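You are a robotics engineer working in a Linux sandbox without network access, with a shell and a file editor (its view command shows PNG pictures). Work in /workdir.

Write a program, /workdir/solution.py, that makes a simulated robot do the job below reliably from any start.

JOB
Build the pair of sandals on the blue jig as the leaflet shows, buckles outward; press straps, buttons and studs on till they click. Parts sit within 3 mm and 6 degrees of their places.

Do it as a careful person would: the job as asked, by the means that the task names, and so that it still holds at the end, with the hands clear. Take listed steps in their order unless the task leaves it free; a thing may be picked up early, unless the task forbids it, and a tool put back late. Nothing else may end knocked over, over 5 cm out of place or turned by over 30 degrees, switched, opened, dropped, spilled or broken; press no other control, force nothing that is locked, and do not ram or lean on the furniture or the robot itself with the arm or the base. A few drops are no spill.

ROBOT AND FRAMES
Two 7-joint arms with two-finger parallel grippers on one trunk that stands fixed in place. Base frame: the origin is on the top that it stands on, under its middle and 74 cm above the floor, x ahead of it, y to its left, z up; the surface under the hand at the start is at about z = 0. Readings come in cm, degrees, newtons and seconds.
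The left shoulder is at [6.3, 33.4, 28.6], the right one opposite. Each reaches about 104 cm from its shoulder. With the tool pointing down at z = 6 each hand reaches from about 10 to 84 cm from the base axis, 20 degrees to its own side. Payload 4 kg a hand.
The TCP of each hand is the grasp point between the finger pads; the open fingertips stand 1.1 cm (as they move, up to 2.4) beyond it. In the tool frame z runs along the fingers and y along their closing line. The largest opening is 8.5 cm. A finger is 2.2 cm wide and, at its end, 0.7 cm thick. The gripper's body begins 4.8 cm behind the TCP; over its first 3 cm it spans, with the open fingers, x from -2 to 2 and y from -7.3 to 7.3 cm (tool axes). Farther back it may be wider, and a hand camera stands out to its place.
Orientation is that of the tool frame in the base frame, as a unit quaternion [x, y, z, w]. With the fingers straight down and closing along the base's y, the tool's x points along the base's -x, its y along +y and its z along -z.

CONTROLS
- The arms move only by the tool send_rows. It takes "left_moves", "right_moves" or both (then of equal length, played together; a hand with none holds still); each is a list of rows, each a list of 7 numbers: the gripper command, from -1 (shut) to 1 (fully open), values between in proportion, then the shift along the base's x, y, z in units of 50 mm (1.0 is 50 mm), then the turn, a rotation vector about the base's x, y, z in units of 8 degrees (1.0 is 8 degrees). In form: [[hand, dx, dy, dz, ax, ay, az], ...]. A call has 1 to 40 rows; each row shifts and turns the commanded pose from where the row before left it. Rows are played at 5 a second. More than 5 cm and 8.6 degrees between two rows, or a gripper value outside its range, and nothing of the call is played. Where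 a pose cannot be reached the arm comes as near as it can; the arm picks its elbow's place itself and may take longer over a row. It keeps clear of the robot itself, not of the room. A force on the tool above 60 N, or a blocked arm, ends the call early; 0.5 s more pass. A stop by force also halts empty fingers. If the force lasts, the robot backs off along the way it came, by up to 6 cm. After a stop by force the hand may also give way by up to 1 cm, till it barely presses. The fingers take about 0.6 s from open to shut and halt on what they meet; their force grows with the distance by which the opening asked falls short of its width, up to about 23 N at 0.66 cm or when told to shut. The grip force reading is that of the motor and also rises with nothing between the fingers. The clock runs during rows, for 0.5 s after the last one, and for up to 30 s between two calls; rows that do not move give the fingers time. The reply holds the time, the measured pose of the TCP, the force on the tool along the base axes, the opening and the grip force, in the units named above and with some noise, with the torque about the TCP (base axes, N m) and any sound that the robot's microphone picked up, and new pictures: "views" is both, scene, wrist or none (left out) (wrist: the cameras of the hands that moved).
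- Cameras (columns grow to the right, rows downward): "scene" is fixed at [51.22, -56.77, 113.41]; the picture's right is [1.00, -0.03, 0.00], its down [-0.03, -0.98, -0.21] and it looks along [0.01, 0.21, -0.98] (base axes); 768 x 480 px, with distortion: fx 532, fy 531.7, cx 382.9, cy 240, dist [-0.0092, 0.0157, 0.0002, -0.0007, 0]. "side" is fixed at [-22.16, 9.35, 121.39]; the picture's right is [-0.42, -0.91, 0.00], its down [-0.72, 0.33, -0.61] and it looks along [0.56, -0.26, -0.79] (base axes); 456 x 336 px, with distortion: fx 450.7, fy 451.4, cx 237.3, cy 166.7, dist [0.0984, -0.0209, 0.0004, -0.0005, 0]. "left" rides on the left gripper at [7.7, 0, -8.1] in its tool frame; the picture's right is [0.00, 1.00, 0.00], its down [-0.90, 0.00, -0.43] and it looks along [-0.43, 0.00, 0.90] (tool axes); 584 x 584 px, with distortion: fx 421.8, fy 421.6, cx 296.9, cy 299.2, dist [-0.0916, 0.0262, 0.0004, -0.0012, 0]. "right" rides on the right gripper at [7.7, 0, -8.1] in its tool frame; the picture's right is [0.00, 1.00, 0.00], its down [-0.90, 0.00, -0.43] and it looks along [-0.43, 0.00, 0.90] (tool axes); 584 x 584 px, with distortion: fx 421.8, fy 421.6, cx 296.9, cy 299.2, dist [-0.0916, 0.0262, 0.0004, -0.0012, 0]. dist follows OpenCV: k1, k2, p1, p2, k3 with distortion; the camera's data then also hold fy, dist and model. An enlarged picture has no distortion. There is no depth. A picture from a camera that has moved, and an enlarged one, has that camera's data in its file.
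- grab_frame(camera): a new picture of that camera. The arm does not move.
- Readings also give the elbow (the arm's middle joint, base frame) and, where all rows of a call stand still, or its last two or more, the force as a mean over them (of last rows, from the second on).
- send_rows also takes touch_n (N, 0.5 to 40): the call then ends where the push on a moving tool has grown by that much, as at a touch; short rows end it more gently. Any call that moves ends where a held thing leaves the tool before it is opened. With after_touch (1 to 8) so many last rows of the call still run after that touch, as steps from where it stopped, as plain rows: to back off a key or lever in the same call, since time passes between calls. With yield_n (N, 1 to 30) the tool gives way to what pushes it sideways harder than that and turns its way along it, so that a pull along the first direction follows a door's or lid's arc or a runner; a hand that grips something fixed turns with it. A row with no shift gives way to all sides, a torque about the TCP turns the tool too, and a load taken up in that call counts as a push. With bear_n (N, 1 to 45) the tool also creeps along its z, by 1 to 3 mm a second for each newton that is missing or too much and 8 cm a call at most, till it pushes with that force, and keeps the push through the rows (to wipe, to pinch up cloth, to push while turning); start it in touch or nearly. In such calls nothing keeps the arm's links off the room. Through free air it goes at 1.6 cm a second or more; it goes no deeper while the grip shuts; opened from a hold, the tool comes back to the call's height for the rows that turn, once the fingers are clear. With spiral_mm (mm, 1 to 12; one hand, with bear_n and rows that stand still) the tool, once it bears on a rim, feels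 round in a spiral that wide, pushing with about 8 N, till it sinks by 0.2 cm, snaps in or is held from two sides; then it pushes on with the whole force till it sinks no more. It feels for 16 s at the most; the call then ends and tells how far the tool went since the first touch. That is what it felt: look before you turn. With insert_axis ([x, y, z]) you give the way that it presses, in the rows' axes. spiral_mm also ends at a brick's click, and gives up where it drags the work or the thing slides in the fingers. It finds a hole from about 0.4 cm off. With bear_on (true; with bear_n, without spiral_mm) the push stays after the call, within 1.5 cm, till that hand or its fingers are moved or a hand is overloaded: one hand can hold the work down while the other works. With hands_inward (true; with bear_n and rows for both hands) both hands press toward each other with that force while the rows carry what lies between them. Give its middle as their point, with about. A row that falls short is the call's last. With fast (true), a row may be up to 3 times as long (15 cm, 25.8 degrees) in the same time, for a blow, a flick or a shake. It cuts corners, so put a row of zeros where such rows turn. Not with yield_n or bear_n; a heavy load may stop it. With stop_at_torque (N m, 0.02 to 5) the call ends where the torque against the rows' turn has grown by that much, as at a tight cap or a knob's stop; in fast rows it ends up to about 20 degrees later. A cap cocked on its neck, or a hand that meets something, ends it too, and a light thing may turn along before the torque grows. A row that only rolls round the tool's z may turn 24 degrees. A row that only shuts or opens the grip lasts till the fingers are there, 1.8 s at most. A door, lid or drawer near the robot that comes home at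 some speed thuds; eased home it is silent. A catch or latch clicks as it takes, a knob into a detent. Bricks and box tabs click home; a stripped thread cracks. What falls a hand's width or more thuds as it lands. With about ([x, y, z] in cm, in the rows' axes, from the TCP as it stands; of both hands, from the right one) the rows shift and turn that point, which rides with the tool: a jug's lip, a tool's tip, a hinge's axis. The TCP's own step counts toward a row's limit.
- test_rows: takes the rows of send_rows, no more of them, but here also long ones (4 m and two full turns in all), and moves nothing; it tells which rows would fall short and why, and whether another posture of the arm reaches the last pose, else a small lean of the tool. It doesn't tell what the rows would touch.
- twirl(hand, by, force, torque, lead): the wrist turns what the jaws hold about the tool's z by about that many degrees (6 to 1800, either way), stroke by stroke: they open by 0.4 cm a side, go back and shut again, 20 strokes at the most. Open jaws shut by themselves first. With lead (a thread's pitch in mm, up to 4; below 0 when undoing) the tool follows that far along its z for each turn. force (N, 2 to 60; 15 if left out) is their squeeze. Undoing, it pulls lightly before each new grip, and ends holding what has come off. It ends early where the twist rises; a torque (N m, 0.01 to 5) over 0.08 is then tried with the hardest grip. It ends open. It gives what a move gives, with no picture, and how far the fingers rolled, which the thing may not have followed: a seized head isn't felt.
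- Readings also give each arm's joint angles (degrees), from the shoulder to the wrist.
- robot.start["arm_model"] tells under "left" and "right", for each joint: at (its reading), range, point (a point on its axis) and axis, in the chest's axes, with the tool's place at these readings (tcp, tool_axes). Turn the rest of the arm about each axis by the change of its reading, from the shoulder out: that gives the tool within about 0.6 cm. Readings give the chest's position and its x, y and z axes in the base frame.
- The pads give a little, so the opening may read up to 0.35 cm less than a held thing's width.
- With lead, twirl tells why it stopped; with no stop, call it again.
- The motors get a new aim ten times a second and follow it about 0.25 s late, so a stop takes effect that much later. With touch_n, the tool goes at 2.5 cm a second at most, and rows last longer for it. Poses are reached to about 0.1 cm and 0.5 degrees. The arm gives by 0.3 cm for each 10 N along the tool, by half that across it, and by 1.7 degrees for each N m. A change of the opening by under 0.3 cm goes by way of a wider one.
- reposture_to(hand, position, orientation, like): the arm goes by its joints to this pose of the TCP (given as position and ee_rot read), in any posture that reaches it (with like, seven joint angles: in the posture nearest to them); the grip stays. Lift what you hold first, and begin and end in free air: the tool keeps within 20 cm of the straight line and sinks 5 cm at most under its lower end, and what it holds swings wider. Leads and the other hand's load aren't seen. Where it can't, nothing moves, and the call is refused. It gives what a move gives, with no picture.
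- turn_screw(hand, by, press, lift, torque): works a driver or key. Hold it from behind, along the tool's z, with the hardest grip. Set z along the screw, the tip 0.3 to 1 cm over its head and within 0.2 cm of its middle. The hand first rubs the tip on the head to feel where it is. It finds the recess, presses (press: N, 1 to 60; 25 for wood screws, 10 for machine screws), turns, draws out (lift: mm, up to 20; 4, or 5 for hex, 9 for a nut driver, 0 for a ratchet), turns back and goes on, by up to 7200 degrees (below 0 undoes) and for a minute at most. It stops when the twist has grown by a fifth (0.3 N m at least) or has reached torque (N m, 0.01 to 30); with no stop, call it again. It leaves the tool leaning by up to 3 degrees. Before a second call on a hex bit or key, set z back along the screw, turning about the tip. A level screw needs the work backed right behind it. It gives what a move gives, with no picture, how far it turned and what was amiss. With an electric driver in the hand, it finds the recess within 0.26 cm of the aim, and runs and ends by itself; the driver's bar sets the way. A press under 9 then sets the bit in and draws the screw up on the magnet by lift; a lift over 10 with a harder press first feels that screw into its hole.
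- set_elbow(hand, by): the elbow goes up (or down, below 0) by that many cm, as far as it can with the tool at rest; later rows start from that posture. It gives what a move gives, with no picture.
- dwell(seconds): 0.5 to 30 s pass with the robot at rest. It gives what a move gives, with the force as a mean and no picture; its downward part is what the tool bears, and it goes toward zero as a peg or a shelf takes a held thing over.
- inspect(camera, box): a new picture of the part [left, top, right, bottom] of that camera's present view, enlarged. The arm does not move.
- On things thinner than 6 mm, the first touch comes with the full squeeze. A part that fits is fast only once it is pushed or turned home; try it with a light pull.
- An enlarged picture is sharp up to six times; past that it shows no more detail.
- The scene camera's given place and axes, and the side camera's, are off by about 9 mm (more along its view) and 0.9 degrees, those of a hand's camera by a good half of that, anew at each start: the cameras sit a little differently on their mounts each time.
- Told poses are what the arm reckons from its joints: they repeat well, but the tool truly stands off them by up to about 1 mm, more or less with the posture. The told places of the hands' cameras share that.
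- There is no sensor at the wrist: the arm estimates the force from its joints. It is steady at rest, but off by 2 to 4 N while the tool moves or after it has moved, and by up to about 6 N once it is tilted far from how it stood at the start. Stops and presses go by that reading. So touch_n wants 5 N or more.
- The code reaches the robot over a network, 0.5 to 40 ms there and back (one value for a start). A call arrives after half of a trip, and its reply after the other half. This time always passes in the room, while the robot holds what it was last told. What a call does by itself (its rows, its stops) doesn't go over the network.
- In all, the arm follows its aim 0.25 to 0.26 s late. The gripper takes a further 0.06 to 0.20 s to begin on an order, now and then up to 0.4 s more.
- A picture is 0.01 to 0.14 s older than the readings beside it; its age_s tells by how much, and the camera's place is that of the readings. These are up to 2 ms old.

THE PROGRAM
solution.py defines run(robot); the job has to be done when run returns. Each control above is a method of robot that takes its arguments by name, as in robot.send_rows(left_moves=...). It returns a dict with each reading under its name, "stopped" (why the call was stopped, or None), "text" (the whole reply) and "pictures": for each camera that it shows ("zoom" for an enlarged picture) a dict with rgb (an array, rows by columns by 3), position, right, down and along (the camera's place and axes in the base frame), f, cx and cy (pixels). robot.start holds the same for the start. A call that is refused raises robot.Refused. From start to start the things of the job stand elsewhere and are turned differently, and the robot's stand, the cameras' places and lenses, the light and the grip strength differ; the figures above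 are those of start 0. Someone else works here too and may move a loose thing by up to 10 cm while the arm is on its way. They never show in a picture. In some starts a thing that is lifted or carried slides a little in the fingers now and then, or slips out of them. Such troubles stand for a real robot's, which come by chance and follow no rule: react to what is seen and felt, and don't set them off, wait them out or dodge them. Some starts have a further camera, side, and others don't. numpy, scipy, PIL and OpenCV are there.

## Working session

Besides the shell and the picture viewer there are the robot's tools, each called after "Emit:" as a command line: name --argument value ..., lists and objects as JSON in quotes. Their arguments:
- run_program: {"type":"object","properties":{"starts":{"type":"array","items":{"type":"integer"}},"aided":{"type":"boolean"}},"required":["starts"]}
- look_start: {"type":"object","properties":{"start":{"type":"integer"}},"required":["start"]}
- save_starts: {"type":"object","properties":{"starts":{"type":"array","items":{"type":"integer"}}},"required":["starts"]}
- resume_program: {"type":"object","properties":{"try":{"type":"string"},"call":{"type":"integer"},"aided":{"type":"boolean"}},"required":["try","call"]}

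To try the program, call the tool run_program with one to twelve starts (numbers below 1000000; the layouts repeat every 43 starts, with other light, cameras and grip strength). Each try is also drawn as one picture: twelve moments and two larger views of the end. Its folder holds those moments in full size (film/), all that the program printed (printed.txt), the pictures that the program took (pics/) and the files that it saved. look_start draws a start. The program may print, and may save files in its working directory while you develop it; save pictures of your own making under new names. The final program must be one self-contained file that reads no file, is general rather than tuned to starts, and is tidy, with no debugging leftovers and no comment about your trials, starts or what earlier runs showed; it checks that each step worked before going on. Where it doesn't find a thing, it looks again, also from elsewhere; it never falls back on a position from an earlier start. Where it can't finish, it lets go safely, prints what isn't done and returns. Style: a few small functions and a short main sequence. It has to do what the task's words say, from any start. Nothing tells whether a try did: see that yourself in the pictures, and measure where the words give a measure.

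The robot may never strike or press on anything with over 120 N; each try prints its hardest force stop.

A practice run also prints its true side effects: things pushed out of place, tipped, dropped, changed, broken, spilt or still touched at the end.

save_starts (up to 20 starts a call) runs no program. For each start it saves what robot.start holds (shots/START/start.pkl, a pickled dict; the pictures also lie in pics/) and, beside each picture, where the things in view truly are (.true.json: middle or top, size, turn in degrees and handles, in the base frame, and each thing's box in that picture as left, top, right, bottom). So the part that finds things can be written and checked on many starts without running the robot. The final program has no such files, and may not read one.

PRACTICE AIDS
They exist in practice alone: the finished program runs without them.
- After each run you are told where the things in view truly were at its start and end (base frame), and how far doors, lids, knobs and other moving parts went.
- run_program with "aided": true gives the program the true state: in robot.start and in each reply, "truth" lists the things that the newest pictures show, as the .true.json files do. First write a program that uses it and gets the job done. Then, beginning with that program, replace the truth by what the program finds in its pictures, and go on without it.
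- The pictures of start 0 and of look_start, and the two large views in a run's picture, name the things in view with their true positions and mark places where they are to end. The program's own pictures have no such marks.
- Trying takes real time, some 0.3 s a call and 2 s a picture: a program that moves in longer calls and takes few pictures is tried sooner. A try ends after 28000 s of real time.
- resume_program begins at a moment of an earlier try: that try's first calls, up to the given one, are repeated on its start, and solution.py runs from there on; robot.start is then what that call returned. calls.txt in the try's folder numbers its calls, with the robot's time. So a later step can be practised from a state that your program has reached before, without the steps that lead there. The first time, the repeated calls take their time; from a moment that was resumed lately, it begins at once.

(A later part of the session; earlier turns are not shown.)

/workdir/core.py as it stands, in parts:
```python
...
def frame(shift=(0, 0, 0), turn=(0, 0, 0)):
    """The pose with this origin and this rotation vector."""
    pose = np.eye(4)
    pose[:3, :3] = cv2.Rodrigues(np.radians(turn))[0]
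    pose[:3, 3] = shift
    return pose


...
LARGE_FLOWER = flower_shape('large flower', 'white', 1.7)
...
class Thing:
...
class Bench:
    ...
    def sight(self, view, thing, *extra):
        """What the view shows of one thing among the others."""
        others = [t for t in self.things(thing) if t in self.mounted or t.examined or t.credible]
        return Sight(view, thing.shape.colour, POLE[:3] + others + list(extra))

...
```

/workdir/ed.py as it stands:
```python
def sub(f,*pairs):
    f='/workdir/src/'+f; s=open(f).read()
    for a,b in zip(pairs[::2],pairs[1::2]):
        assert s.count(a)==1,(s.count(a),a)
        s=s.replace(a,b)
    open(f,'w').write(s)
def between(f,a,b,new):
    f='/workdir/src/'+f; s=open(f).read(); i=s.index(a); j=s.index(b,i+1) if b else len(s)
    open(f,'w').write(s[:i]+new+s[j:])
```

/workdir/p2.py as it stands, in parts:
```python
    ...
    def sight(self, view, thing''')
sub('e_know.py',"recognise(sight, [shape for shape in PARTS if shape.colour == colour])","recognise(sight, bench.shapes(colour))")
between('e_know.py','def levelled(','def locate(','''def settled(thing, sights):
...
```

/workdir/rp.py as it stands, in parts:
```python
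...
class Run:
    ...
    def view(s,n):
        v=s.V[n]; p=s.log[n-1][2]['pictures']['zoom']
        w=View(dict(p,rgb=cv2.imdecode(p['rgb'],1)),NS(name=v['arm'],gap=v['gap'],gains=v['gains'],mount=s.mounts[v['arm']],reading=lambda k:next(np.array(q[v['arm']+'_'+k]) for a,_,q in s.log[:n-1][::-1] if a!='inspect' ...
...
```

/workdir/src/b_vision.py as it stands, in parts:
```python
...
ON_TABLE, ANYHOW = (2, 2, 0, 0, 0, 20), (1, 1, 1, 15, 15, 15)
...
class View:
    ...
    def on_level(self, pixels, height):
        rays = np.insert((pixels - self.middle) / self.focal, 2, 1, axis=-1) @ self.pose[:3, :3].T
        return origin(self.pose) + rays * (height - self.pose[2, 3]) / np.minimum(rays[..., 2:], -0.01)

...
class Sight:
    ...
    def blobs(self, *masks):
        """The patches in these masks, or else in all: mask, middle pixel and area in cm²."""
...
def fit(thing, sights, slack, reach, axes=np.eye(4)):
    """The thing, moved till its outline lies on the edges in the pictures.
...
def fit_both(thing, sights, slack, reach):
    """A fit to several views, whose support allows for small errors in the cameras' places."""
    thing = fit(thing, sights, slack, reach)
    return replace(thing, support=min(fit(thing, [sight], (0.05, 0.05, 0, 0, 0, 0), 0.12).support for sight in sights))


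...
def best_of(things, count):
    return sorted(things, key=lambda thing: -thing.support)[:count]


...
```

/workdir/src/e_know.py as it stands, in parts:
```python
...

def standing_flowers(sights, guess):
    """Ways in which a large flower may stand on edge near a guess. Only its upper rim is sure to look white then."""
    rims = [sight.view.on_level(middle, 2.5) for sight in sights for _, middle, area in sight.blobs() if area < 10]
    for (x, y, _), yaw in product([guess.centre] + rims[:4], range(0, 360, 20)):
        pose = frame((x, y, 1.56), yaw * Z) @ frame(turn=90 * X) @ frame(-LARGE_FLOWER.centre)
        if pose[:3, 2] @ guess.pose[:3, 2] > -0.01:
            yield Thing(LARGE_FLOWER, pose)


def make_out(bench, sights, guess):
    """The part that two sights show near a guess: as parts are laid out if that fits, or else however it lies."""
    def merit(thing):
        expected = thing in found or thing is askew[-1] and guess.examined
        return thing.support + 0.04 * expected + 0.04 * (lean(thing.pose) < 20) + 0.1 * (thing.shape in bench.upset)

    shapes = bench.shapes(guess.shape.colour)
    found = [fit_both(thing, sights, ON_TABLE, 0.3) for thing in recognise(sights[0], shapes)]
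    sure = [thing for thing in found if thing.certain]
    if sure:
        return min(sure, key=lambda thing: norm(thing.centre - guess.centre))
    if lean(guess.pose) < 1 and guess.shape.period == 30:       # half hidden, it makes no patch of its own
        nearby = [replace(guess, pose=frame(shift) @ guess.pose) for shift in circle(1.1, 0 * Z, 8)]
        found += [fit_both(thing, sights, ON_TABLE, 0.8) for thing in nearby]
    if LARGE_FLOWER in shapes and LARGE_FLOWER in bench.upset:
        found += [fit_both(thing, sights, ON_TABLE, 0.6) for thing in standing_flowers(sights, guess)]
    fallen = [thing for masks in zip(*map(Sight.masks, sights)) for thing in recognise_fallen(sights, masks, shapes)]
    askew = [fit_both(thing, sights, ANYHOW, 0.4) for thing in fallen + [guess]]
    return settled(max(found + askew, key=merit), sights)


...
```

View /workdir/v/m.png

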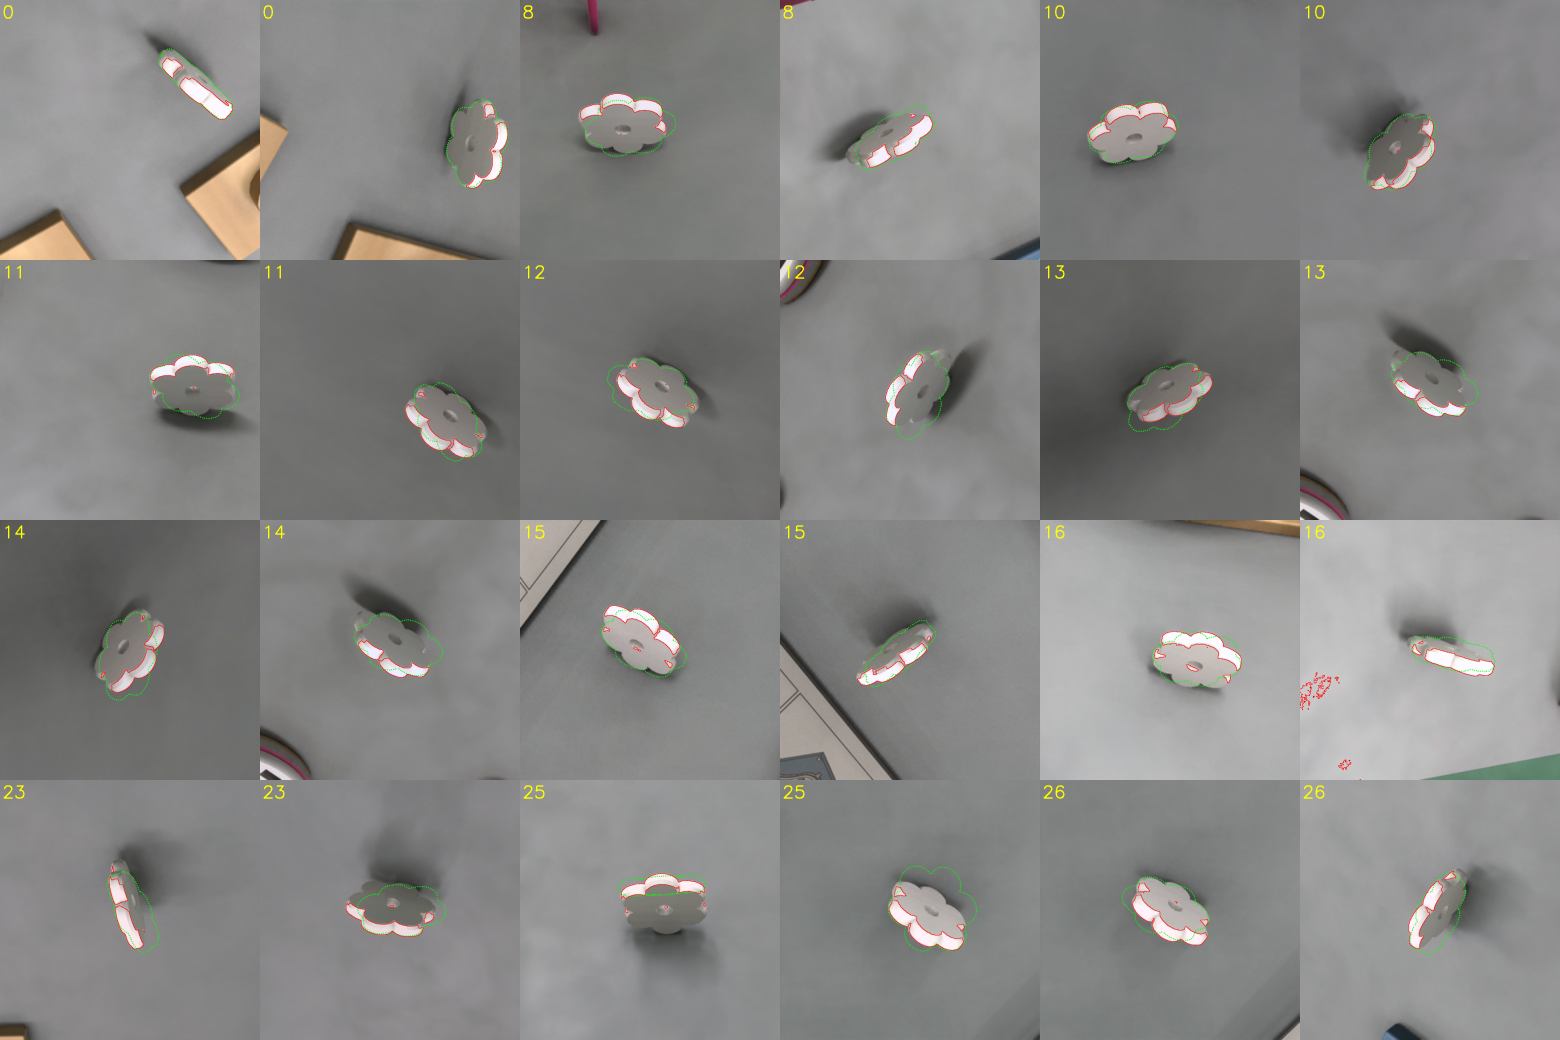

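```bash
cd /workdir && python3 - <<'E'
from ed import *
between('e_know.py','def standing_flowers','def make_out','''def standing_flowers(sights, guess):
    """Ways in which a large flower may stand on edge near a guess. Only its upper rim is sure to look white then."""
    rims = [sight.view.on_level(middle, 2.5) for sight in sights for _, middle, area in sight.blobs() if area < 10]
    places = [place for place in rims if norm(place - guess.centre) < 4][:2] or [guess.centre]
    poses = [frame((x, y, 1.6), yaw * Z) @ frame(turn=90 * X) @ frame(-LARGE_FLOWER.centre, spin * Z)
             for (x, y, _), yaw, spin in product(places, range(0, 360, 20), (0, 20, 40))]
    return best_of([fit(Thing(LARGE_FLOWER, pose), sights, ON_TABLE, 0.5)
                    for pose in poses if pose[:3, 2] @ guess.pose[:3, 2] > -0.01], 12)


''')
sub('e_know.py',"""    if LARGE_FLOWER in shapes and LARGE_FLOWER in bench.upset:
        found += [fit_both(thing, sights, ON_TABLE, 0.6) for thing in standing_flowers(sights, guess)]
""","","""    askew = [fit_both""","""    if LARGE_FLOWER in bench.upset.intersection(shapes):
        fallen += standing_flowers(sights, guess)
    askew = [fit_both""")
E
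sh build.sh; (python3 t85.py 0 18 > o1.txt & python3 t85.py 18 40 > o2.txt; wait); cat o1.txt o2.txt
```

```text
  fit #762 standing_flowers large flower [-0.04  0.    0.05] [ -0. -12.   0.] 0.01
  fit #762 standing_flowers large flower [ 0.48 -0.18  0.12] [ -3.7 -10.2   0.3] 0.04
  fit #762 standing_flowers large flower [-0.16  0.14 -0.01] [1.6 1.8 0. ] 0.04
  fit #762 standing_flowers large flower [-0.58  0.   -0.49] [-0.  -4.9  0. ] 0.08
  fit #762 standing_flowers large flower [ 0.2  -0.07 -0.05] [ -4.9 -13.3   0.6] 0.01
  fit #762 standing_flowers large flower [-0.09  0.08 -0.15] [-11.3 -13.1   1.3] 0.05
  fit #762 standing_flowers large flower [ 0.06  0.   -0.23] [-0.  30.9 -0. ] 0.04
  fit #762 standing_flowers large flower [-0.02  0.01 -0.09] [17.6 39.8  6.4] 0.07
  fit #762 standing_flowers large flower [ 0.06 -0.05 -0.14] [26.  27.5  6.5] 0.08
  fit #762 standing_flowers large flower [ 0.16  0.   -0.08] [-0.  23.9 -0. ] 0.11
  fit #762 standing_flowers large flower [ 0.04 -0.01 -0.04] [11.7 29.1  3. ] 0.15
  fit #762 standing_flowers large flower [ 0.15 -0.13 -0.1 ] [15.  17.1  2.3] 0.10
  fit #762 standing_flowers large flower [-0.05 -0.    0.01] [-0.  24.4  0. ] 0.19
  fit #762 standing_flowers large flower [ 0.07 -0.03  0.  ] [ 7.1 18.7  1.2] 0.17
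  fit #762 standing_flowers large flower [-0.01  0.    0.1 ] [10.5 12.3  1.1] 0.18
  fit #762 standing_flowers large flower [-0.12 -0.   -0.01] [ 0.  12.8  0. ] 0.38
  fit #762 standing_flowers large flower [-0.1   0.04  0.05] [2.8 7.5 0.2] 0.24
  fit #762 standing_flowers large flower [-0.09  0.08  0.05] [5.8 6.8 0.3] 0.14
  fit #762 standing_flowers large flower [-0.03 -0.   -0.05] [ 0.  -6.7  0. ] 0.38
  fit #762 standing_flowers large flower [-0.04  0.01 -0.04] [-2.5 -6.9  0.2] 0.19
  fit #762 standing_flowers large flower [-0.04  0.03 -0.05] [-4.3 -5.1  0.2] 0.16
  fit #762 standing_flowers large flower [ 0.07 -0.   -0.04] [ -0.  -26.3   0. ] 0.41
  fit #762 standing_flowers large flower [ 0.07 -0.03 -0.04] [ -9.3 -24.    2. ] 0.17
  fit #762 standing_flowers large flower [ 0.13 -0.1   0.02] [-15.2 -17.4   2.3] 0.13
  fit #762 standing_flowers large flower [ 0.03  0.   -0.02] [ -0.  -21.2  -0. ] 0.10
  fit #762 standing_flowers large flower [ 0.17 -0.06  0.04] [-3.4 -9.3  0.3] 0.03
  fit #762 standing_flowers large flower [ 0.06 -0.05 -0.  ] [-14.1 -16.2   2. ] 0.07
  fit #762 standing_flowers large flower [ 0.17  0.   -0.1 ] [ -0.  -16.3  -0. ] 0.04
  fit #762 standing_flowers large flower [ 0.15 -0.05 -0.  ] [1.  2.8 0. ] 0.04
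  fit #762 standing_flowers large flower [-0.37  0.31 -0.16] [-4.6 -5.5  0.2] 0.01
  fit #762 standing_flowers large flower [ 0.23  0.   -0.07] [  0.  -29.5  -0. ] 0.03
  fit #762 standing_flowers large flower [ 0.24 -0.09  0.12] [ -5.9 -15.7   0.8] 0.03
  fit #762 standing_flowers large flower [-0.15  0.13 -0.08] [-10.  -11.6   1. ] 0.01
  fit #762 standing_flowers large flower [-0.3   0.    0.33] [ 0.  30.9  0. ] 0.05
  fit #762 standing_flowers large flower [-0.36  0.13  0.25] [14.  33.6  4.3] 0.08
  fit #762 standing_flowers large flower [-0.27  0.23  0.25] [35.  34.4 11.2] 0.13
  fit #762 standing_flowers large flower [-0.36 -0.    0.14] [-0.  24.4  0. ] 0.12
  fit #762 standing_flowers large flower [-0.42  0.15  0.14] [10.  25.5  2.3] 0.08
  fit #762 standing_flowers large flower [-0.23  0.2   0.12] [22.7 24.7  5. ] 0.17
  fit #762 standing_flowers large flower [-0.16 -0.    0.03] [ 0.  24.1 -0. ] 0.16
  fit #762 standing_flowers large flower [-0.14  0.05 -0.06] [ 5.3 14.2  0.7] 0.16
  fit #762 standing_flowers large flower [-0.18  0.15  0.06] [14.1 16.1  2. ] 0.29
  fit #762 standing_flowers large flower [ 0.03 -0.    0.04] [-0.  13.1 -0. ] 0.43
  fit #762 standing_flowers large flower [ 0.05 -0.02 -0.04] [2.8 7.8 0.2] 0.16
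  fit #762 standing_flowers large flower [ 0.04 -0.03 -0.03] [4.7 5.6 0.2] 0.26
  fit #762 standing_flowers large flower [ 0.08 -0.    0.07] [ 0.  -6.7 -0. ] 0.43
  fit #762 standing_flowers large flower [ 0.08 -0.03  0.06] [-2.3 -6.3  0.1] 0.12
  fit #762 standing_flowers large flower [ 0.1  -0.09  0.06] [-4.9 -5.8  0.2] 0.17
  fit #762 standing_flowers large flower [ 0.14 -0.    0.11] [  0.  -26.5  -0. ] 0.42
  fit #762 standing_flowers large flower [ 0.04 -0.02  0.05] [ -8.3 -21.5   1.6] 0.13
  fit #762 standing_flowers large flower [ 0.07 -0.06  0.08] [-16.9 -19.1   2.9] 0.16
  fit #762 standing_flowers large flower [0.24 0.   0.08] [  0.  -27.5   0. ] 0.20
  fit #762 standing_flowers large flower [ 0.05 -0.02  0.04] [ -6.  -16.    0.8] 0.05
  fit #762 standing_flowers large flower [-0.06  0.05  0.01] [-6.6 -7.8  0.5] 0.01
0 016_start15 [760, 762] 0.75 [ 0.  -0.  -0.1] 90  5.9
  fit #768 standing_flowers large flower [-0.09 -0.    0.01] [-0.   0.5  0. ] 0.03
  fit #768 standing_flowers large flower [-0.11  0.04 -0.27] [ -3.8 -10.3   0.3] 0.05
  fit #768 standing_flowers large flower [-0.07  0.06 -0.07] [-2.6 -3.   0.1] 0.03
  fit #768 standing_flowers large flower [-0.11  0.   -0.13] [-0.  20.2  0. ] 0.00
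  fit #768 standing_flowers large flower [ 0.06 -0.02 -0.11] [ 6.8 18.   1.1] 0.04
  fit #768 standing_flowers large flower [ 0.31 -0.26 -0.19] [ 9.9 11.6  1. ] 0.06
  fit #768 standing_flowers large flower [-0.11 -0.   -0.16] [-0.   7.3  0. ] 0.06
  fit #768 standing_flowers large flower [ 0.12 -0.04 -0.11] [3.4 9.2 0.3] 0.02
  fit #768 standing_flowers large flower [ 0.26 -0.22 -0.16] [5.3 6.2 0.3] 0.03
  fit #768 standing_flowers large flower [-0.22  0.   -0.05] [-0.   4.2 -0. ] 0.07
  fit #768 standing_flowers large flower [ 0.1  -0.04 -0.03] [1.4 3.9 0. ] 0.11
  fit #768 standing_flowers large flower [ 0.34 -0.28 -0.05] [1.7 2.  0. ] 0.07
  fit #768 standing_flowers large flower [-0.3 -0.   0. ] [-0.   6.6 -0. ] 0.14
  fit #768 standing_flowers large flower [-0.06  0.02  0.1 ] [ 8.3 21.6  1.6] 0.27
  fit #768 standing_flowers large flower [ 0.03 -0.03 -0.01] [11.2 13.1  1.3] 0.06
  fit #768 standing_flowers large flower [-0.34 -0.    0.19] [ 0.  13.3  0. ] 0.59
  fit #768 standing_flowers large flower [-0.14  0.05  0.15] [2.1 5.8 0.1] 0.39
  fit #768 standing_flowers large flower [-0.14  0.11  0.07] [3.  3.6 0.1] 0.15
  fit #768 standing_flowers large flower [-0.32 -0.    0.07] [-0.  -6.3  0. ] 0.56
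  fit #768 standing_flowers large flower [-0.21  0.08  0.08] [-3.6 -9.9  0.3] 0.38
  fit #768 standing_flowers large flower [-0.17  0.14  0.06] [-3.4 -4.   0.1] 0.25
  fit #768 standing_flowers large flower [-0.16 -0.   -0.06] [ -0.  -15.3   0. ] 0.26
  fit #768 standing_flowers large flower [-0.22  0.08 -0.08] [-3.  -8.1  0.2] 0.10
  fit #768 standing_flowers large flower [-0.03  0.02  0.03] [-7.  -8.2  0.5] 0.13
  fit #768 standing_flowers large flower [ 0.23 -0.   -0.06] [  0.  -10.6   0. ] 0.09
  fit #768 standing_flowers large flower [ 0.09 -0.03 -0.06] [-3.6 -9.7  0.3] 0.09
  fit #768 standing_flowers large flower [ 0.2  -0.17  0.08] [ -9.8 -11.4   1. ] 0.08
  fit #768 standing_flowers large flower [ 0.19  0.   -0.03] [-0.   0.1 -0. ] 0.01
  fit #768 standing_flowers large flower [ 0.11 -0.04  0.05] [-0.3 -0.8  0. ] 0.03
  fit #768 standing_flowers large flower [ 0.07 -0.06  0.28] [-3.7 -4.4  0.1] 0.07
  fit #768 standing_flowers large flower [-0.07  0.    0.18] [ 0.  23.9 -0. ] 0.05
  fit #768 standing_flowers large flower [-0.45  0.16  0.2 ] [ 5.3 14.2  0.7] 0.04
  fit #768 standing_flowers large flower [-0.14  0.12  0.08] [ 9.6 11.2  0.9] 0.04
  fit #768 standing_flowers large flower [-0.   -0.    0.19] [-0.   7.5 -0. ] 0.10
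  fit #768 standing_flowers large flower [-0.42  0.15  0.2 ] [3.4 9.3 0.3] 0.06
  fit #768 standing_flowers large flower [-0.16  0.13  0.14] [7.7 9.  0.6] 0.05
  fit #768 standing_flowers large flower [ 0.17 -0.    0.07] [0.  7.2 0. ] 0.11
  fit #768 standing_flowers large flower [-0.47  0.17  0.09] [1.7 4.7 0.1] 0.09
  fit #768 standing_flowers large flower [-0.11  0.09  0.07] [6.  7.1 0.4] 0.11
  fit #768 standing_flowers large flower [0.22 0.   0.02] [-0.   9.3  0. ] 0.16
  fit #768 standing_flowers large flower [-0.28  0.1   0.07] [ 5.5 14.7  0.7] 0.10
  fit #768 standing_flowers large flower [-0.1   0.09 -0.02] [14.9 17.1  2.3] 0.29
  fit #768 standing_flowers large flower [ 0.23 -0.   -0.14] [-0.  13.5 -0. ] 0.63
  fit #768 standing_flowers large flower [ 0.15 -0.06 -0.06] [2.8 7.7 0.2] 0.24
  fit #768 standing_flowers large flower [ 0.1  -0.09 -0.12] [4.9 5.8 0.2] 0.43
  fit #768 standing_flowers large flower [ 0.36 -0.   -0.03] [ 0.  -6.2 -0. ] 0.61
  fit #768 standing_flowers large flower [ 0.24 -0.09 -0.02] [-2.1 -5.8  0.1] 0.26
  fit #768 standing_flowers large flower [ 0.23 -0.19 -0.04] [-6.8 -8.1  0.5] 0.42
  fit #768 standing_flowers large flower [ 0.25 -0.    0.09] [ -0.  -13.8  -0. ] 0.21
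  fit #768 standing_flowers large flower [ 0.01 -0.   -0.06] [ -4.6 -12.3   0.5] 0.24
  fit #768 standing_flowers large flower [ 0.25 -0.21  0.08] [-8.3 -9.8  0.7] 0.10
  fit #768 standing_flowers large flower [-0.05  0.    0.11] [ -0.  -14.3  -0. ] 0.09
  fit #768 standing_flowers large flower [-0.16  0.06 -0.06] [ -5.3 -14.2   0.7] 0.06
  fit #768 standing_flowers large flower [-0.02  0.02  0.03] [-4.5 -5.4  0.2] 0.08
  fit #768 standing_flowers large flower [-0.4  -0.    0.19] [ 0.  -2.9  0. ] 0.09
  fit #768 standing_flowers large flower [-0.18  0.07  0.09] [ 5.7 15.3  0.8] 0.03
  fit #768 standing_flowers large flower [-0.19  0.16 -0.04] [-3.1 -3.6  0.1] 0.04
  fit #768 standing_flowers large flower [0.13 0.   0.07] [ 0.  -3.7 -0. ] 0.06
  fit #768 standing_flowers large flower [ 0.16 -0.06 -0.01] [3.2 8.8 0.2] 0.06
  fit #768 standing_flowers large flower [ 0.23 -0.19 -0.  ] [3.3 3.9 0.1] 0.06
  fit #768 standing_flowers large flower [ 0.12  0.   -0.31] [-0.   4.6  0. ] 0.07
  fit #768 standing_flowers large flower [ 0.31 -0.11 -0.22] [2.2 6.  0.1] 0.03
  fit #768 standing_flowers large flower [ 0.28 -0.23 -0.05] [-4.  -4.7  0.2] 0.05
  fit #768 standing_flowers large flower [-0.17  0.   -0.09] [ 0.  16.4 -0. ] 0.15
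  fit #768 standing_flowers large flower [ 0.16 -0.06 -0.08] [ 7.  18.4  1.1] 0.12
  fit #768 standing_flowers large flower [-0.23  0.19 -0.06] [ 9.5 11.2  0.9] 0.03
  fit #768 standing_flowers large flower [-0.08 -0.   -0.05] [-0.   7.1 -0. ] 0.17
  fit #768 standing_flowers large flower [ 0.11 -0.04  0.07] [ 8.6 22.4  1.7] 0.34
  fit #768 standing_flowers large flower [-0.04  0.04  0.04] [ 8.9 10.5  0.8] 0.13
  fit #768 standing_flowers large flower [-0.12 -0.    0.21] [ 0.  13.4  0. ] 0.59
  fit #768 standing_flowers large flower [ 0.01 -0.    0.19] [2.8 7.7 0.2] 0.38
  fit #768 standing_flowers large flower [-0.04  0.03  0.13] [5.8 6.8 0.3] 0.22
  fit #768 standing_flowers large flower [-0.12 -0.    0.16] [-0. -6.  0.] 0.58
  fit #768 standing_flowers large flower [-0.06  0.02  0.17] [-3.4 -9.2  0.3] 0.35
  fit #768 standing_flowers large flower [-0.05  0.04  0.13] [-3.4 -4.   0.1] 0.21
  fit #768 standing_flowers large flower [-0.07 -0.    0.07] [ -0.  -17.6   0. ] 0.28
  fit #768 standing_flowers large flower [-0.08  0.03  0.04] [-2.6 -7.2  0.2] 0.16
  fit #768 standing_flowers large flower [-0.1   0.08  0.09] [-6.  -7.1  0.4] 0.11
  fit #768 standing_flowers large flower [ 0.23 -0.    0.05] [  0.  -17.3   0. ] 0.18
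  fit #768 standing_flowers large flower [-0.1   0.04 -0.03] [ -4.7 -12.7   0.5] 0.08
  fit #768 standing_flowers large flower [ 0.26 -0.22  0.11] [-10.4 -12.2   1.1] 0.12
  fit #768 standing_flowers large flower [ 0.38 -0.   -0.2 ] [-0.  -5.3 -0. ] 0.08
  fit #768 standing_flowers large flower [ 0.16 -0.06 -0.09] [-1.9 -5.2  0.1] 0.05
  fit #768 standing_flowers large flower [ 0.27 -0.22 -0.13] [4.5 5.4 0.2] 0.06
  fit #768 standing_flowers large flower [-0.08 -0.   -0.05] [-0.  -4.9  0. ] 0.05
  fit #768 standing_flowers large flower [ 0.03 -0.01 -0.08] [0.3 0.8 0. ] 0.05
  fit #768 standing_flowers large flower [-0.19  0.16  0.01] [5.5 6.5 0.3] 0.06
  fit #768 standing_flowers large flower [-0.19  0.    0.31] [0.  2.9 0. ] 0.07
  fit #768 standing_flowers large flower [-0.17  0.06  0.01] [ -3.8 -10.2   0.3] 0.04
  fit #768 standing_flowers large flower [-0.22  0.18  0.13] [1.  1.2 0. ] 0.05
  fit #768 standing_flowers large flower [-0.02  0.    0.11] [ 0.  21.2  0. ] 0.15
  fit #768 standing_flowers large flower [ 0.17 -0.06  0.08] [ 6.1 16.3  0.9] 0.03
  fit #768 standing_flowers large flower [-0.25  0.21  0.13] [13.8 15.8  1.9] 0.13
  fit #768 standing_flowers large flower [ 0.   -0.    0.07] [-0.   9.3  0. ] 0.18
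  fit #768 standing_flowers large flower [-0.11  0.04 -0.03] [ 6.5 17.2  1. ] 0.11
  fit #768 standing_flowers large flower [-0.24  0.2   0.  ] [16.  18.2  2.6] 0.36
  fit #768 standing_flowers large flower [-0.   -0.   -0.16] [-0.  13.6 -0. ] 0.63
  fit #768 standing_flowers large flower [-0.04  0.01 -0.09] [3.4 9.4 0.3] 0.23
  fit #768 standing_flowers large flower [-0.05  0.04 -0.15] [5.5 6.6 0.3] 0.42
  fit #768 standing_flowers large flower [ 0.15 -0.   -0.13] [ 0. -6. -0.] 0.57
  fit #768 standing_flowers large flower [ 0.12 -0.04 -0.1 ] [-1.9 -5.2  0.1] 0.21
  fit #768 standing_flowers large flower [ 0.11 -0.09 -0.12] [-6.3 -7.4  0.4] 0.35
  fit #768 standing_flowers large flower [ 0.26 -0.   -0.03] [  0.  -21.7  -0. ] 0.40
  fit #768 standing_flowers large flower [ 0.27 -0.1  -0.05] [ -4.2 -11.4   0.4] 0.17
  fit #768 standing_flowers large flower [ 0.16 -0.14 -0.04] [-6.9 -8.2  0.5] 0.09
  fit #768 standing_flowers large flower [-0.08 -0.   -0.  ] [ -0.  -18.1  -0. ] 0.15
  fit #768 standing_flowers large flower [-0.26  0.09 -0.11] [ -5.4 -14.5   0.7] 0.12
  fit #768 standing_flowers large flower [ 0.16 -0.14  0.03] [ -8.7 -10.2   0.8] 0.07
1 016_start15 [766, 768] 0.75 [ 0.  -0.1 -0. ] 90  6.7
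  fit #812 standing_flowers large flower [ 0.45 -0.   -0.03] [  0.  -10.9  -0. ] 0.04
  fit #812 standing_flowers large flower [ 0.09 -0.03 -0.07] [-1.7 -4.5  0.1] 0.01
  fit #812 standing_flowers large flower [-0.06  0.05 -0.07] [ -9.5 -11.2   0.9] 0.04
  fit #812 standing_flowers large flower [-0.39  0.   -0.07] [  0.  -31.6  -0. ] 0.02
  fit #812 standing_flowers large flower [ 0.09 -0.03 -0.16] [-2.3 -6.4  0.1] 0.03
  fit #812 standing_flowers large flower [-0.05  0.04 -0.15] [-14.8 -17.    2.2] 0.03
  fit #812 standing_flowers large flower [ 0.62 -0.   -0.37] [ 0.  12.4 -0. ] 0.05
  fit #812 standing_flowers large flower [ 0.11 -0.04 -0.33] [ 4.  10.8  0.4] 0.06
  fit #812 standing_flowers large flower [-0.33  0.28 -0.21] [4.3 5.1 0.2] 0.03
  fit #812 standing_flowers large flower [-0.36  0.   -0.24] [ 0.   7.3 -0. ] 0.07
  fit #812 standing_flowers large flower [-0.1   0.03  0.  ] [17.8 40.1  6.5] 0.29
  fit #812 standing_flowers large flower [-0.05  0.04 -0.05] [28.1 29.3  7.5] 0.14
  fit #812 standing_flowers large flower [-0.17 -0.    0.09] [ 0.  32.9  0. ] 0.44
  fit #812 standing_flowers large flower [-0.1   0.04  0.05] [12.  29.7  3.2] 0.23
  fit #812 standing_flowers large flower [-0.02  0.02 -0.01] [19.9 22.   3.9] 0.15
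  fit #812 standing_flowers large flower [-0.14 -0.    0.04] [ 0.  14.7  0. ] 0.48
  fit #812 standing_flowers large flower [-0.09  0.03  0.02] [ 4.6 12.5  0.5] 0.18
  fit #812 standing_flowers large flower [-0.07  0.06 -0.02] [ 9.3 10.9  0.9] 0.19
< truncated lines 183-2699 >
... 0.17
  fit #644 standing_flowers large flower [-0.24  0.09 -0.1 ] [ 8.1 21.2  1.5] 0.37
  fit #644 standing_flowers large flower [-0.18  0.15 -0.11] [15.9 18.1  2.6] 0.39
  fit #644 standing_flowers large flower [-0.12  0.   -0.16] [ 0.   3.6 -0. ] 0.17
  fit #644 standing_flowers large flower [-0.09  0.03 -0.16] [1.2 3.4 0. ] 0.39
  fit #644 standing_flowers large flower [-0.08  0.07 -0.16] [2.7 3.2 0.1] 0.39
  fit #644 standing_flowers large flower [ 0.04  0.   -0.17] [  0.  -16.3  -0. ] 0.18
  fit #644 standing_flowers large flower [ 0.05 -0.02 -0.17] [ -5.8 -15.4   0.8] 0.39
  fit #644 standing_flowers large flower [ 0.04 -0.03 -0.17] [-10.3 -12.    1.1] 0.40
  fit #644 standing_flowers large flower [ 0.03 -0.   -0.14] [  0.  -24.3  -0. ] 0.18
  fit #644 standing_flowers large flower [ 0.17 -0.06 -0.14] [-14.  -33.6   4.2] 0.36
  fit #644 standing_flowers large flower [ 0.14 -0.12 -0.13] [-24.7 -26.5   5.9] 0.39
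  fit #644 standing_flowers large flower [-0.4   0.    0.08] [ 0.   0.7 -0. ] 0.05
  fit #644 standing_flowers large flower [ 0.25 -0.09 -0.02] [ -5.2 -14.1   0.6] 0.03
  fit #644 standing_flowers large flower [ 0.38 -0.32  0.08] [-10.7 -12.5   1.2] 0.10
  fit #644 standing_flowers large flower [-0.42 -0.    0.06] [-0.   0.1 -0. ] 0.02
  fit #644 standing_flowers large flower [-0.42  0.15  0.  ] [-0.8 -2.2  0. ] 0.02
  fit #644 standing_flowers large flower [ 0.01 -0.01  0.  ] [3.6 4.3 0.1] 0.04
34 023_start44 [646, 644] 0.92 [ 0.   0.1 -0. ] 90  8.1
  fit #715 standing_flowers large flower [-0.09  0.    0.07] [ 0. -0.  0.] 0.10
  fit #715 standing_flowers large flower [ 0.28 -0.1   0.04] [ -4.3 -11.5   0.4] 0.18
  fit #715 standing_flowers large flower [ 0.26 -0.22 -0.03] [-5.1 -6.1  0.3] 0.14
  fit #715 standing_flowers large flower [-0.19  0.    0.03] [ -0.  -10.4   0. ] 0.07
  fit #715 standing_flowers large flower [ 0.12 -0.04  0.04] [ -5.1 -13.6   0.6] 0.07
  fit #715 standing_flowers large flower [-0.06  0.05  0.02] [-7.1 -8.3  0.5] 0.10
  fit #715 standing_flowers large flower [-0.29 -0.   -0.04] [  0.  -21.2  -0. ] 0.10
  fit #715 standing_flowers large flower [ 0.11 -0.04  0.05] [ -6.5 -17.2   1. ] 0.05
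  fit #715 standing_flowers large flower [ 0.23 -0.19  0.16] [-3.2 -3.8  0.1] 0.05
  fit #715 standing_flowers large flower [ 0.23 -0.    0.12] [-0.  -7.6  0. ] 0.06
  fit #715 standing_flowers large flower [-0.23  0.08  0.2 ] [0.9 2.5 0. ] 0.06
  fit #715 standing_flowers large flower [ 0.06 -0.05  0.16] [4.8 5.7 0.2] 0.08
  fit #715 standing_flowers large flower [ 0.38 -0.   -0.05] [ 0.  14.9  0. ] 0.05
  fit #715 standing_flowers large flower [-0.27  0.1   0.1 ] [-1.8 -4.9  0.1] 0.06
  fit #715 standing_flowers large flower [-0.24  0.2   0.05] [10.4 12.2  1.1] 0.10
  fit #715 standing_flowers large flower [ 0.36 -0.    0.17] [-0.   3.3 -0. ] 0.08
  fit #715 standing_flowers large flower [ 0.09 -0.03  0.05] [0.7 1.9 0. ] 0.06
  fit #715 standing_flowers large flower [-0.17  0.14  0.11] [3.4 4.1 0.1] 0.08
  fit #715 standing_flowers large flower [0.01 0.   0.17] [ 0.  -7.7  0. ] 0.08
  fit #715 standing_flowers large flower [-0.07  0.03  0.23] [-1.8 -4.8  0.1] 0.07
  fit #715 standing_flowers large flower [-0.07  0.06  0.14] [-5.1 -6.1  0.3] 0.09
  fit #715 standing_flowers large flower [0.15 0.   0.24] [ 0.   2.3 -0. ] 0.14
  fit #715 standing_flowers large flower [-0.3   0.11  0.23] [1.1 3.  0. ] 0.17
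  fit #715 standing_flowers large flower [-0.09  0.08  0.23] [2.6 3.1 0.1] 0.21
  fit #715 standing_flowers large flower [-0.05  0.    0.14] [-0.   0.9 -0. ] 0.11
  fit #715 standing_flowers large flower [-0.52  0.19  0.13] [-1.5 -4.   0.1] 0.26
  fit #715 standing_flowers large flower [-0.26  0.22  0.17] [-0.3 -0.4  0. ] 0.21
  fit #715 standing_flowers large flower [ 0.03  0.   -0.07] [-0.   0.3 -0. ] 0.16
  fit #715 standing_flowers large flower [-0.28  0.1   0.04] [ -3.8 -10.4   0.4] 0.12
  fit #715 standing_flowers large flower [-0.16  0.13  0.02] [-8.4 -9.9  0.7] 0.14
  fit #715 standing_flowers large flower [0.26 0.   0.01] [  0.  -10.4  -0. ] 0.06
  fit #715 standing_flowers large flower [ 0.13 -0.05  0.01] [ -4.3 -11.6   0.4] 0.12
  fit #715 standing_flowers large flower [-0.01  0.    0.01] [ -9.4 -11.1   0.9] 0.07
  fit #715 standing_flowers large flower [ 0.42 -0.    0.12] [  0.  -24.4   0. ] 0.09
  fit #715 standing_flowers large flower [-0.26  0.1  -0.12] [-1.9 -5.3  0.1] 0.05
  fit #715 standing_flowers large flower [ 0.04 -0.04 -0.03] [ -8.9 -10.4   0.8] 0.05
  fit #715 standing_flowers large flower [-0.19 -0.   -0.11] [-0.  -6.4  0. ] 0.04
  fit #715 standing_flowers large flower [-0.19  0.07 -0.15] [1.3 3.5 0. ] 0.06
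  fit #715 standing_flowers large flower [ 0.17 -0.14 -0.12] [-5.1 -6.   0.3] 0.06
  fit #715 standing_flowers large flower [-0.51 -0.    0.08] [-0.  13.4 -0. ] 0.05
  fit #715 standing_flowers large flower [ 0.18 -0.07 -0.01] [ 5.7 15.3  0.8] 0.10
  fit #715 standing_flowers large flower [ 0.25 -0.21 -0.07] [-3.7 -4.3  0.1] 0.07
  fit #715 standing_flowers large flower [-0.46 -0.   -0.13] [ 0.   4.3 -0. ] 0.10
  fit #715 standing_flowers large flower [ 0.09 -0.03 -0.1 ] [2.3 6.4 0.1] 0.08
  fit #715 standing_flowers large flower [-0.02  0.01 -0.05] [1.6 1.9 0. ] 0.07
  fit #715 standing_flowers large flower [ 0.02 -0.   -0.17] [-0.  -7.5 -0. ] 0.12
  fit #715 standing_flowers large flower [ 0.12 -0.04 -0.13] [-2.3 -6.4  0.1] 0.11
  fit #715 standing_flowers large flower [ 0.09 -0.08 -0.18] [-1.5 -1.8  0. ] 0.06
  fit #715 standing_flowers large flower [-0.05  0.   -0.23] [-0.   2.7  0. ] 0.10
  fit #715 standing_flowers large flower [ 0.1  -0.04 -0.2 ] [1.  2.9 0. ] 0.19
  fit #715 standing_flowers large flower [ 0.27 -0.22 -0.19] [2.3 2.7 0.1] 0.22
  fit #715 standing_flowers large flower [ 0.13  0.   -0.11] [ 0.   0.7 -0. ] 0.13
  fit #715 standing_flowers large flower [ 0.35 -0.13 -0.14] [-0.3 -0.8  0. ] 0.16
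  fit #715 standing_flowers large flower [ 0.44 -0.37 -0.1 ] [-2.2 -2.6  0. ] 0.28
35 023_start44 [713, 715] 0.88 [-0.1 -0.1  0. ] 90  3.9
  fit #840 standing_flowers large flower [-0.15  0.   -0.06] [ 0.  -4.1  0. ] 0.10
  fit #840 standing_flowers large flower [ 0.22 -0.08 -0.01] [ -4.5 -12.3   0.5] 0.24
  fit #840 standing_flowers large flower [ 0.33 -0.28 -0.  ] [-11.3 -13.1   1.3] 0.14
  fit #840 standing_flowers large flower [-0.28  0.   -0.03] [  0.  -10.7  -0. ] 0.09
  fit #840 standing_flowers large flower [ 0.1  -0.04  0.03] [ -5.7 -15.2   0.8] 0.09
  fit #840 standing_flowers large flower [-0.06  0.05 -0.01] [-7.1 -8.4  0.5] 0.10
  fit #840 standing_flowers large flower [-0.2  -0.    0.06] [-0.   3.2 -0. ] 0.03
  fit #840 standing_flowers large flower [-0.1   0.04  0.19] [-0.4 -1.2  0. ] 0.06
  fit #840 standing_flowers large flower [ 0.21 -0.18  0.11] [3.6 4.3 0.1] 0.06
  fit #840 standing_flowers large flower [0.21 0.   0.13] [ -0.  -11.6   0. ] 0.05
  fit #840 standing_flowers large flower [-0.08  0.03  0.09] [ -4.3 -11.6   0.4] 0.07
  fit #840 standing_flowers large flower [ 0.18 -0.15  0.12] [-2.1 -2.5  0. ] 0.07
  fit #840 standing_flowers large flower [-0.12  0.    0.13] [ 0.   8.2 -0. ] 0.03
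  fit #840 standing_flowers large flower [ 0.06 -0.02  0.16] [1.  2.7 0. ] 0.03
  fit #840 standing_flowers large flower [-0.2   0.17  0.07] [7.2 8.5 0.5] 0.08
  fit #840 standing_flowers large flower [-0.25 -0.    0.12] [ 0.   0.5 -0. ] 0.04
  fit #840 standing_flowers large flower [ 0.04 -0.02  0.18] [1.8 5.  0.1] 0.02
  fit #840 standing_flowers large flower [-0.25  0.21  0.17] [1.7 2.1 0. ] 0.09
  fit #840 standing_flowers large flower [ 0.11 -0.    0.06] [-0.   1.3  0. ] 0.04
  fit #840 standing_flowers large flower [-0.04  0.01  0.21] [-2.4 -6.5  0.1] 0.09
  fit #840 standing_flowers large flower [-0.08  0.07  0.13] [-4.3 -5.1  0.2] 0.10
  fit #840 standing_flowers large flower [-0.01  0.    0.26] [ 0.   1.3 -0. ] 0.13
  fit #840 standing_flowers large flower [-0.32  0.12  0.24] [1.2 3.3 0. ] 0.28
  fit #840 standing_flowers large flower [-0.11  0.09  0.24] [2.4 2.9 0.1] 0.16
  fit #840 standing_flowers large flower [-0.48  0.    0.11] [ 0.  -0.5  0. ] 0.23
  fit #840 standing_flowers large flower [-0.54  0.2   0.14] [-2.  -5.4  0.1] 0.30
  fit #840 standing_flowers large flower [-0.38  0.32  0.17] [-2.  -2.4  0. ] 0.23
  fit #840 standing_flowers large flower [0.17 0.   0.09] [-0.  -2.8 -0. ] 0.11
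  fit #840 standing_flowers large flower [-0.33  0.12  0.02] [ -6.8 -17.9   1.1] 0.16
  fit #840 standing_flowers large flower [-0.11  0.09  0.05] [ -8.5 -10.    0.7] 0.23
  fit #840 standing_flowers large flower [0.36 0.   0.07] [  0.  -10.9   0. ] 0.08
  fit #840 standing_flowers large flower [ 0.13 -0.05  0.04] [ -4.2 -11.3   0.4] 0.10
  fit #840 standing_flowers large flower [ 0.03 -0.03  0.02] [ -9.7 -11.4   1. ] 0.07
  fit #840 standing_flowers large flower [ 0.2   0.   -0.05] [0.  2.4 0. ] 0.06
  fit #840 standing_flowers large flower [-0.3   0.11 -0.08] [1.6 4.4 0.1] 0.08
  fit #840 standing_flowers large flower [ 0.08 -0.07 -0.15] [0.3 0.3 0. ] 0.04
  fit #840 standing_flowers large flower [-0.09  0.   -0.1 ] [  0. -12.  -0.] 0.06
  fit #840 standing_flowers large flower [-0.18  0.06 -0.08] [-2.2 -6.1  0.1] 0.07
  fit #840 standing_flowers large flower [ 0.16 -0.13 -0.07] [ -9.5 -11.1   0.9] 0.06
  fit #840 standing_flowers large flower [-0.15  0.   -0.1 ] [0.  2.3 0. ] 0.04
  fit #840 standing_flowers large flower [ 0.18 -0.07 -0.05] [ 4.4 12.   0.5] 0.06
  fit #840 standing_flowers large flower [-0.02  0.02 -0.14] [0.7 0.8 0. ] 0.05
  fit #840 standing_flowers large flower [ 0.21 -0.   -0.07] [-0.  -1.1  0. ] 0.08
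  fit #840 standing_flowers large flower [ 0.27 -0.1  -0.15] [1.6 4.3 0.1] 0.06
  fit #840 standing_flowers large flower [-0.06  0.05 -0.13] [2.2 2.7 0.1] 0.06
  fit #840 standing_flowers large flower [-0.1  -0.   -0.05] [-0.   4.5 -0. ] 0.09
  fit #840 standing_flowers large flower [ 0.09 -0.03 -0.12] [-2.4 -6.6  0.1] 0.08
  fit #840 standing_flowers large flower [ 0.1  -0.08 -0.19] [-4.2 -5.   0.2] 0.09
  fit #840 standing_flowers large flower [ 0.02  0.   -0.23] [-0.   1.3  0. ] 0.11
  fit #840 standing_flowers large flower [ 0.11 -0.04 -0.21] [0.8 2.3 0. ] 0.17
  fit #840 standing_flowers large flower [ 0.27 -0.22 -0.21] [2.1 2.5 0. ] 0.28
  fit #840 standing_flowers large flower [ 0.59  0.   -0.09] [-0.  -3.5 -0. ] 0.33
  fit #840 standing_flowers large flower [ 0.55 -0.2  -0.13] [-1.6 -4.4  0.1] 0.21
  fit #840 standing_flowers large flower [ 0.47 -0.39 -0.11] [-3.4 -4.   0.1] 0.28
  fit #840 standing_flowers large flower [-0.23  0.    0.2 ] [ 0.  -5.9  0. ] 0.08
  fit #840 standing_flowers large flower [ 0.06 -0.02  0.26] [ -4.6 -12.3   0.5] 0.21
  fit #840 standing_flowers large flower [ 0.19 -0.16  0.27] [-11.  -12.8   1.2] 0.10
  fit #840 standing_flowers large flower [ 0.11 -0.    0.1 ] [-0.  -9.7  0. ] 0.04
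  fit #840 standing_flowers large flower [-0.06  0.02  0.16] [ -4.4 -12.    0.5] 0.02
  fit #840 standing_flowers large flower [-0.01  0.01  0.17] [-8.2 -9.7  0.7] 0.04
  fit #840 standing_flowers large flower [ 0.33 -0.    0.04] [0.  8.9 0. ] 0.05
  fit #840 standing_flowers large flower [ 0.1  -0.04  0.09] [1.3 3.5 0. ] 0.11
  fit #840 standing_flowers large flower [ 0.02 -0.02  0.23] [2.  2.4 0. ] 0.04
  fit #840 standing_flowers large flower [ 0.37 -0.   -0.09] [0.  8.4 0. ] 0.08
  fit #840 standing_flowers large flower [ 0.3  -0.11 -0.08] [1.8 4.9 0.1] 0.07
  fit #840 standing_flowers large flower [ 0.03 -0.02  0.26] [-10.1 -11.8   1. ] 0.04
  fit #840 standing_flowers large flower [ 0.29 -0.   -0.  ] [-0.  5.  0.] 0.09
  fit #840 standing_flowers large flower [ 0.02 -0.01 -0.03] [0. 0. 0.] 0.03
  fit #840 standing_flowers large flower [-0.13  0.11  0.12] [6.6 7.8 0.5] 0.10
  fit #840 standing_flowers large flower [ 0.23 -0.   -0.05] [ 0.   5.3 -0. ] 0.11
  fit #840 standing_flowers large flower [-0.25  0.09  0.05] [3.  8.2 0.2] 0.10
  fit #840 standing_flowers large flower [ 0.04 -0.03  0.  ] [4.  4.7 0.2] 0.07
  fit #840 standing_flowers large flower [0.   0.   0.05] [ 0.  -5.8 -0. ] 0.05
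  fit #840 standing_flowers large flower [-0.25  0.09 -0.02] [-2.4 -6.5  0.1] 0.06
  fit #840 standing_flowers large flower [-0.05  0.04  0.08] [2.2 2.6 0.1] 0.07
  fit #840 standing_flowers large flower [-0.18  0.   -0.05] [ 0.  4. -0.] 0.12
  fit #840 standing_flowers large flower [-0.53  0.19 -0.02] [2.2 5.9 0.1] 0.36
  fit #840 standing_flowers large flower [-0.17  0.14 -0.06] [3.3 3.9 0.1] 0.19
  fit #840 standing_flowers large flower [-0.62  0.   -0.21] [ 0.  -7.2  0. ] 0.49
  fit #840 standing_flowers large flower [-0.48  0.17 -0.17] [-1.8 -5.   0.1] 0.29
  fit #840 standing_flowers large flower [-0.33  0.28 -0.15] [-2.3 -2.7  0.1] 0.23
  fit #840 standing_flowers large flower [ 0.22  0.   -0.19] [-0.  -7.5 -0. ] 0.05
  fit #840 standing_flowers large flower [-0.1   0.04 -0.21] [ -5.5 -14.7   0.7] 0.11
  fit #840 standing_flowers large flower [ 0.02 -0.01 -0.22] [ -8.8 -10.4   0.8] 0.22
  fit #840 standing_flowers large flower [-0.19  0.   -0.17] [ -0. -14.   0.] 0.10
  fit #840 standing_flowers large flower [ 0.03 -0.01 -0.17] [-3.4 -9.4  0.3] 0.04
  fit #840 standing_flowers large flower [ 0.09 -0.08 -0.15] [-8.  -9.4  0.7] 0.04
  fit #840 standing_flowers large flower [-0.31 -0.   -0.07] [ 0.   6.8 -0. ] 0.03
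  fit #840 standing_flowers large flower [-0.05  0.02 -0.19] [1.4 3.7 0. ] 0.06
  fit #840 standing_flowers large flower [-0.07  0.06 -0.06] [1.5 1.8 0. ] 0.08
  fit #840 standing_flowers large flower [-0.44 -0.    0.1 ] [-0.   7.1 -0. ] 0.09
  fit #840 standing_flowers large flower [ 0.08 -0.03 -0.2 ] [ -5.4 -14.5   0.7] 0.08
  fit #840 standing_flowers large flower [-0.28  0.24  0.1 ] [3.1 3.6 0.1] 0.06
  fit #840 standing_flowers large flower [-0.29 -0.    0.03] [ 0.  4. -0.] 0.10
  fit #840 standing_flowers large flower [ 0.07 -0.03 -0.1 ] [1.3 3.6 0. ] 0.06
  fit #840 standing_flowers large flower [-0.06  0.05  0.01] [0.8 0.9 0. ] 0.05
  fit #840 standing_flowers large flower [-0.28 -0.    0.08] [-0.   4.7 -0. ] 0.14
  fit #840 standing_flowers large flower [-0.1   0.04  0.05] [2.6 7.  0.2] 0.06
  fit #840 standing_flowers large flower [ 0.16 -0.14 -0.01] [6.3 7.4 0.4] 0.09
  fit #840 standing_flowers large flower [ 0.12 -0.   -0.06] [-0.  -5.9  0. ] 0.07
  fit #840 standing_flowers large flower [ 0.03 -0.01 -0.05] [0.9 2.4 0. ] 0.09
  fit #840 standing_flowers large flower [ 0.25 -0.21  0.05] [-4.2 -5.   0.2] 0.06
  fit #840 standing_flowers large flower [0.21 0.   0.07] [-0.   4.5  0. ] 0.10
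  fit #840 standing_flowers large flower [ 0.16 -0.06  0.08] [1.4 3.9 0. ] 0.19
  fit #840 standing_flowers large flower [ 0.4  -0.34  0.06] [3.6 4.3 0.1] 0.37
  fit #840 standing_flowers large flower [0.68 0.   0.24] [-0.  -7.5 -0. ] 0.36
  fit #840 standing_flowers large flower [ 0.43 -0.16  0.17] [-1.4 -3.9  0. ] 0.21
  fit #840 standing_flowers large flower [ 0.42 -0.35  0.2 ] [-3.2 -3.8  0.1] 0.29
36 023_start44 [838, 840] 0.85 [-0.1 -0.1  0. ] 90  9.1
```

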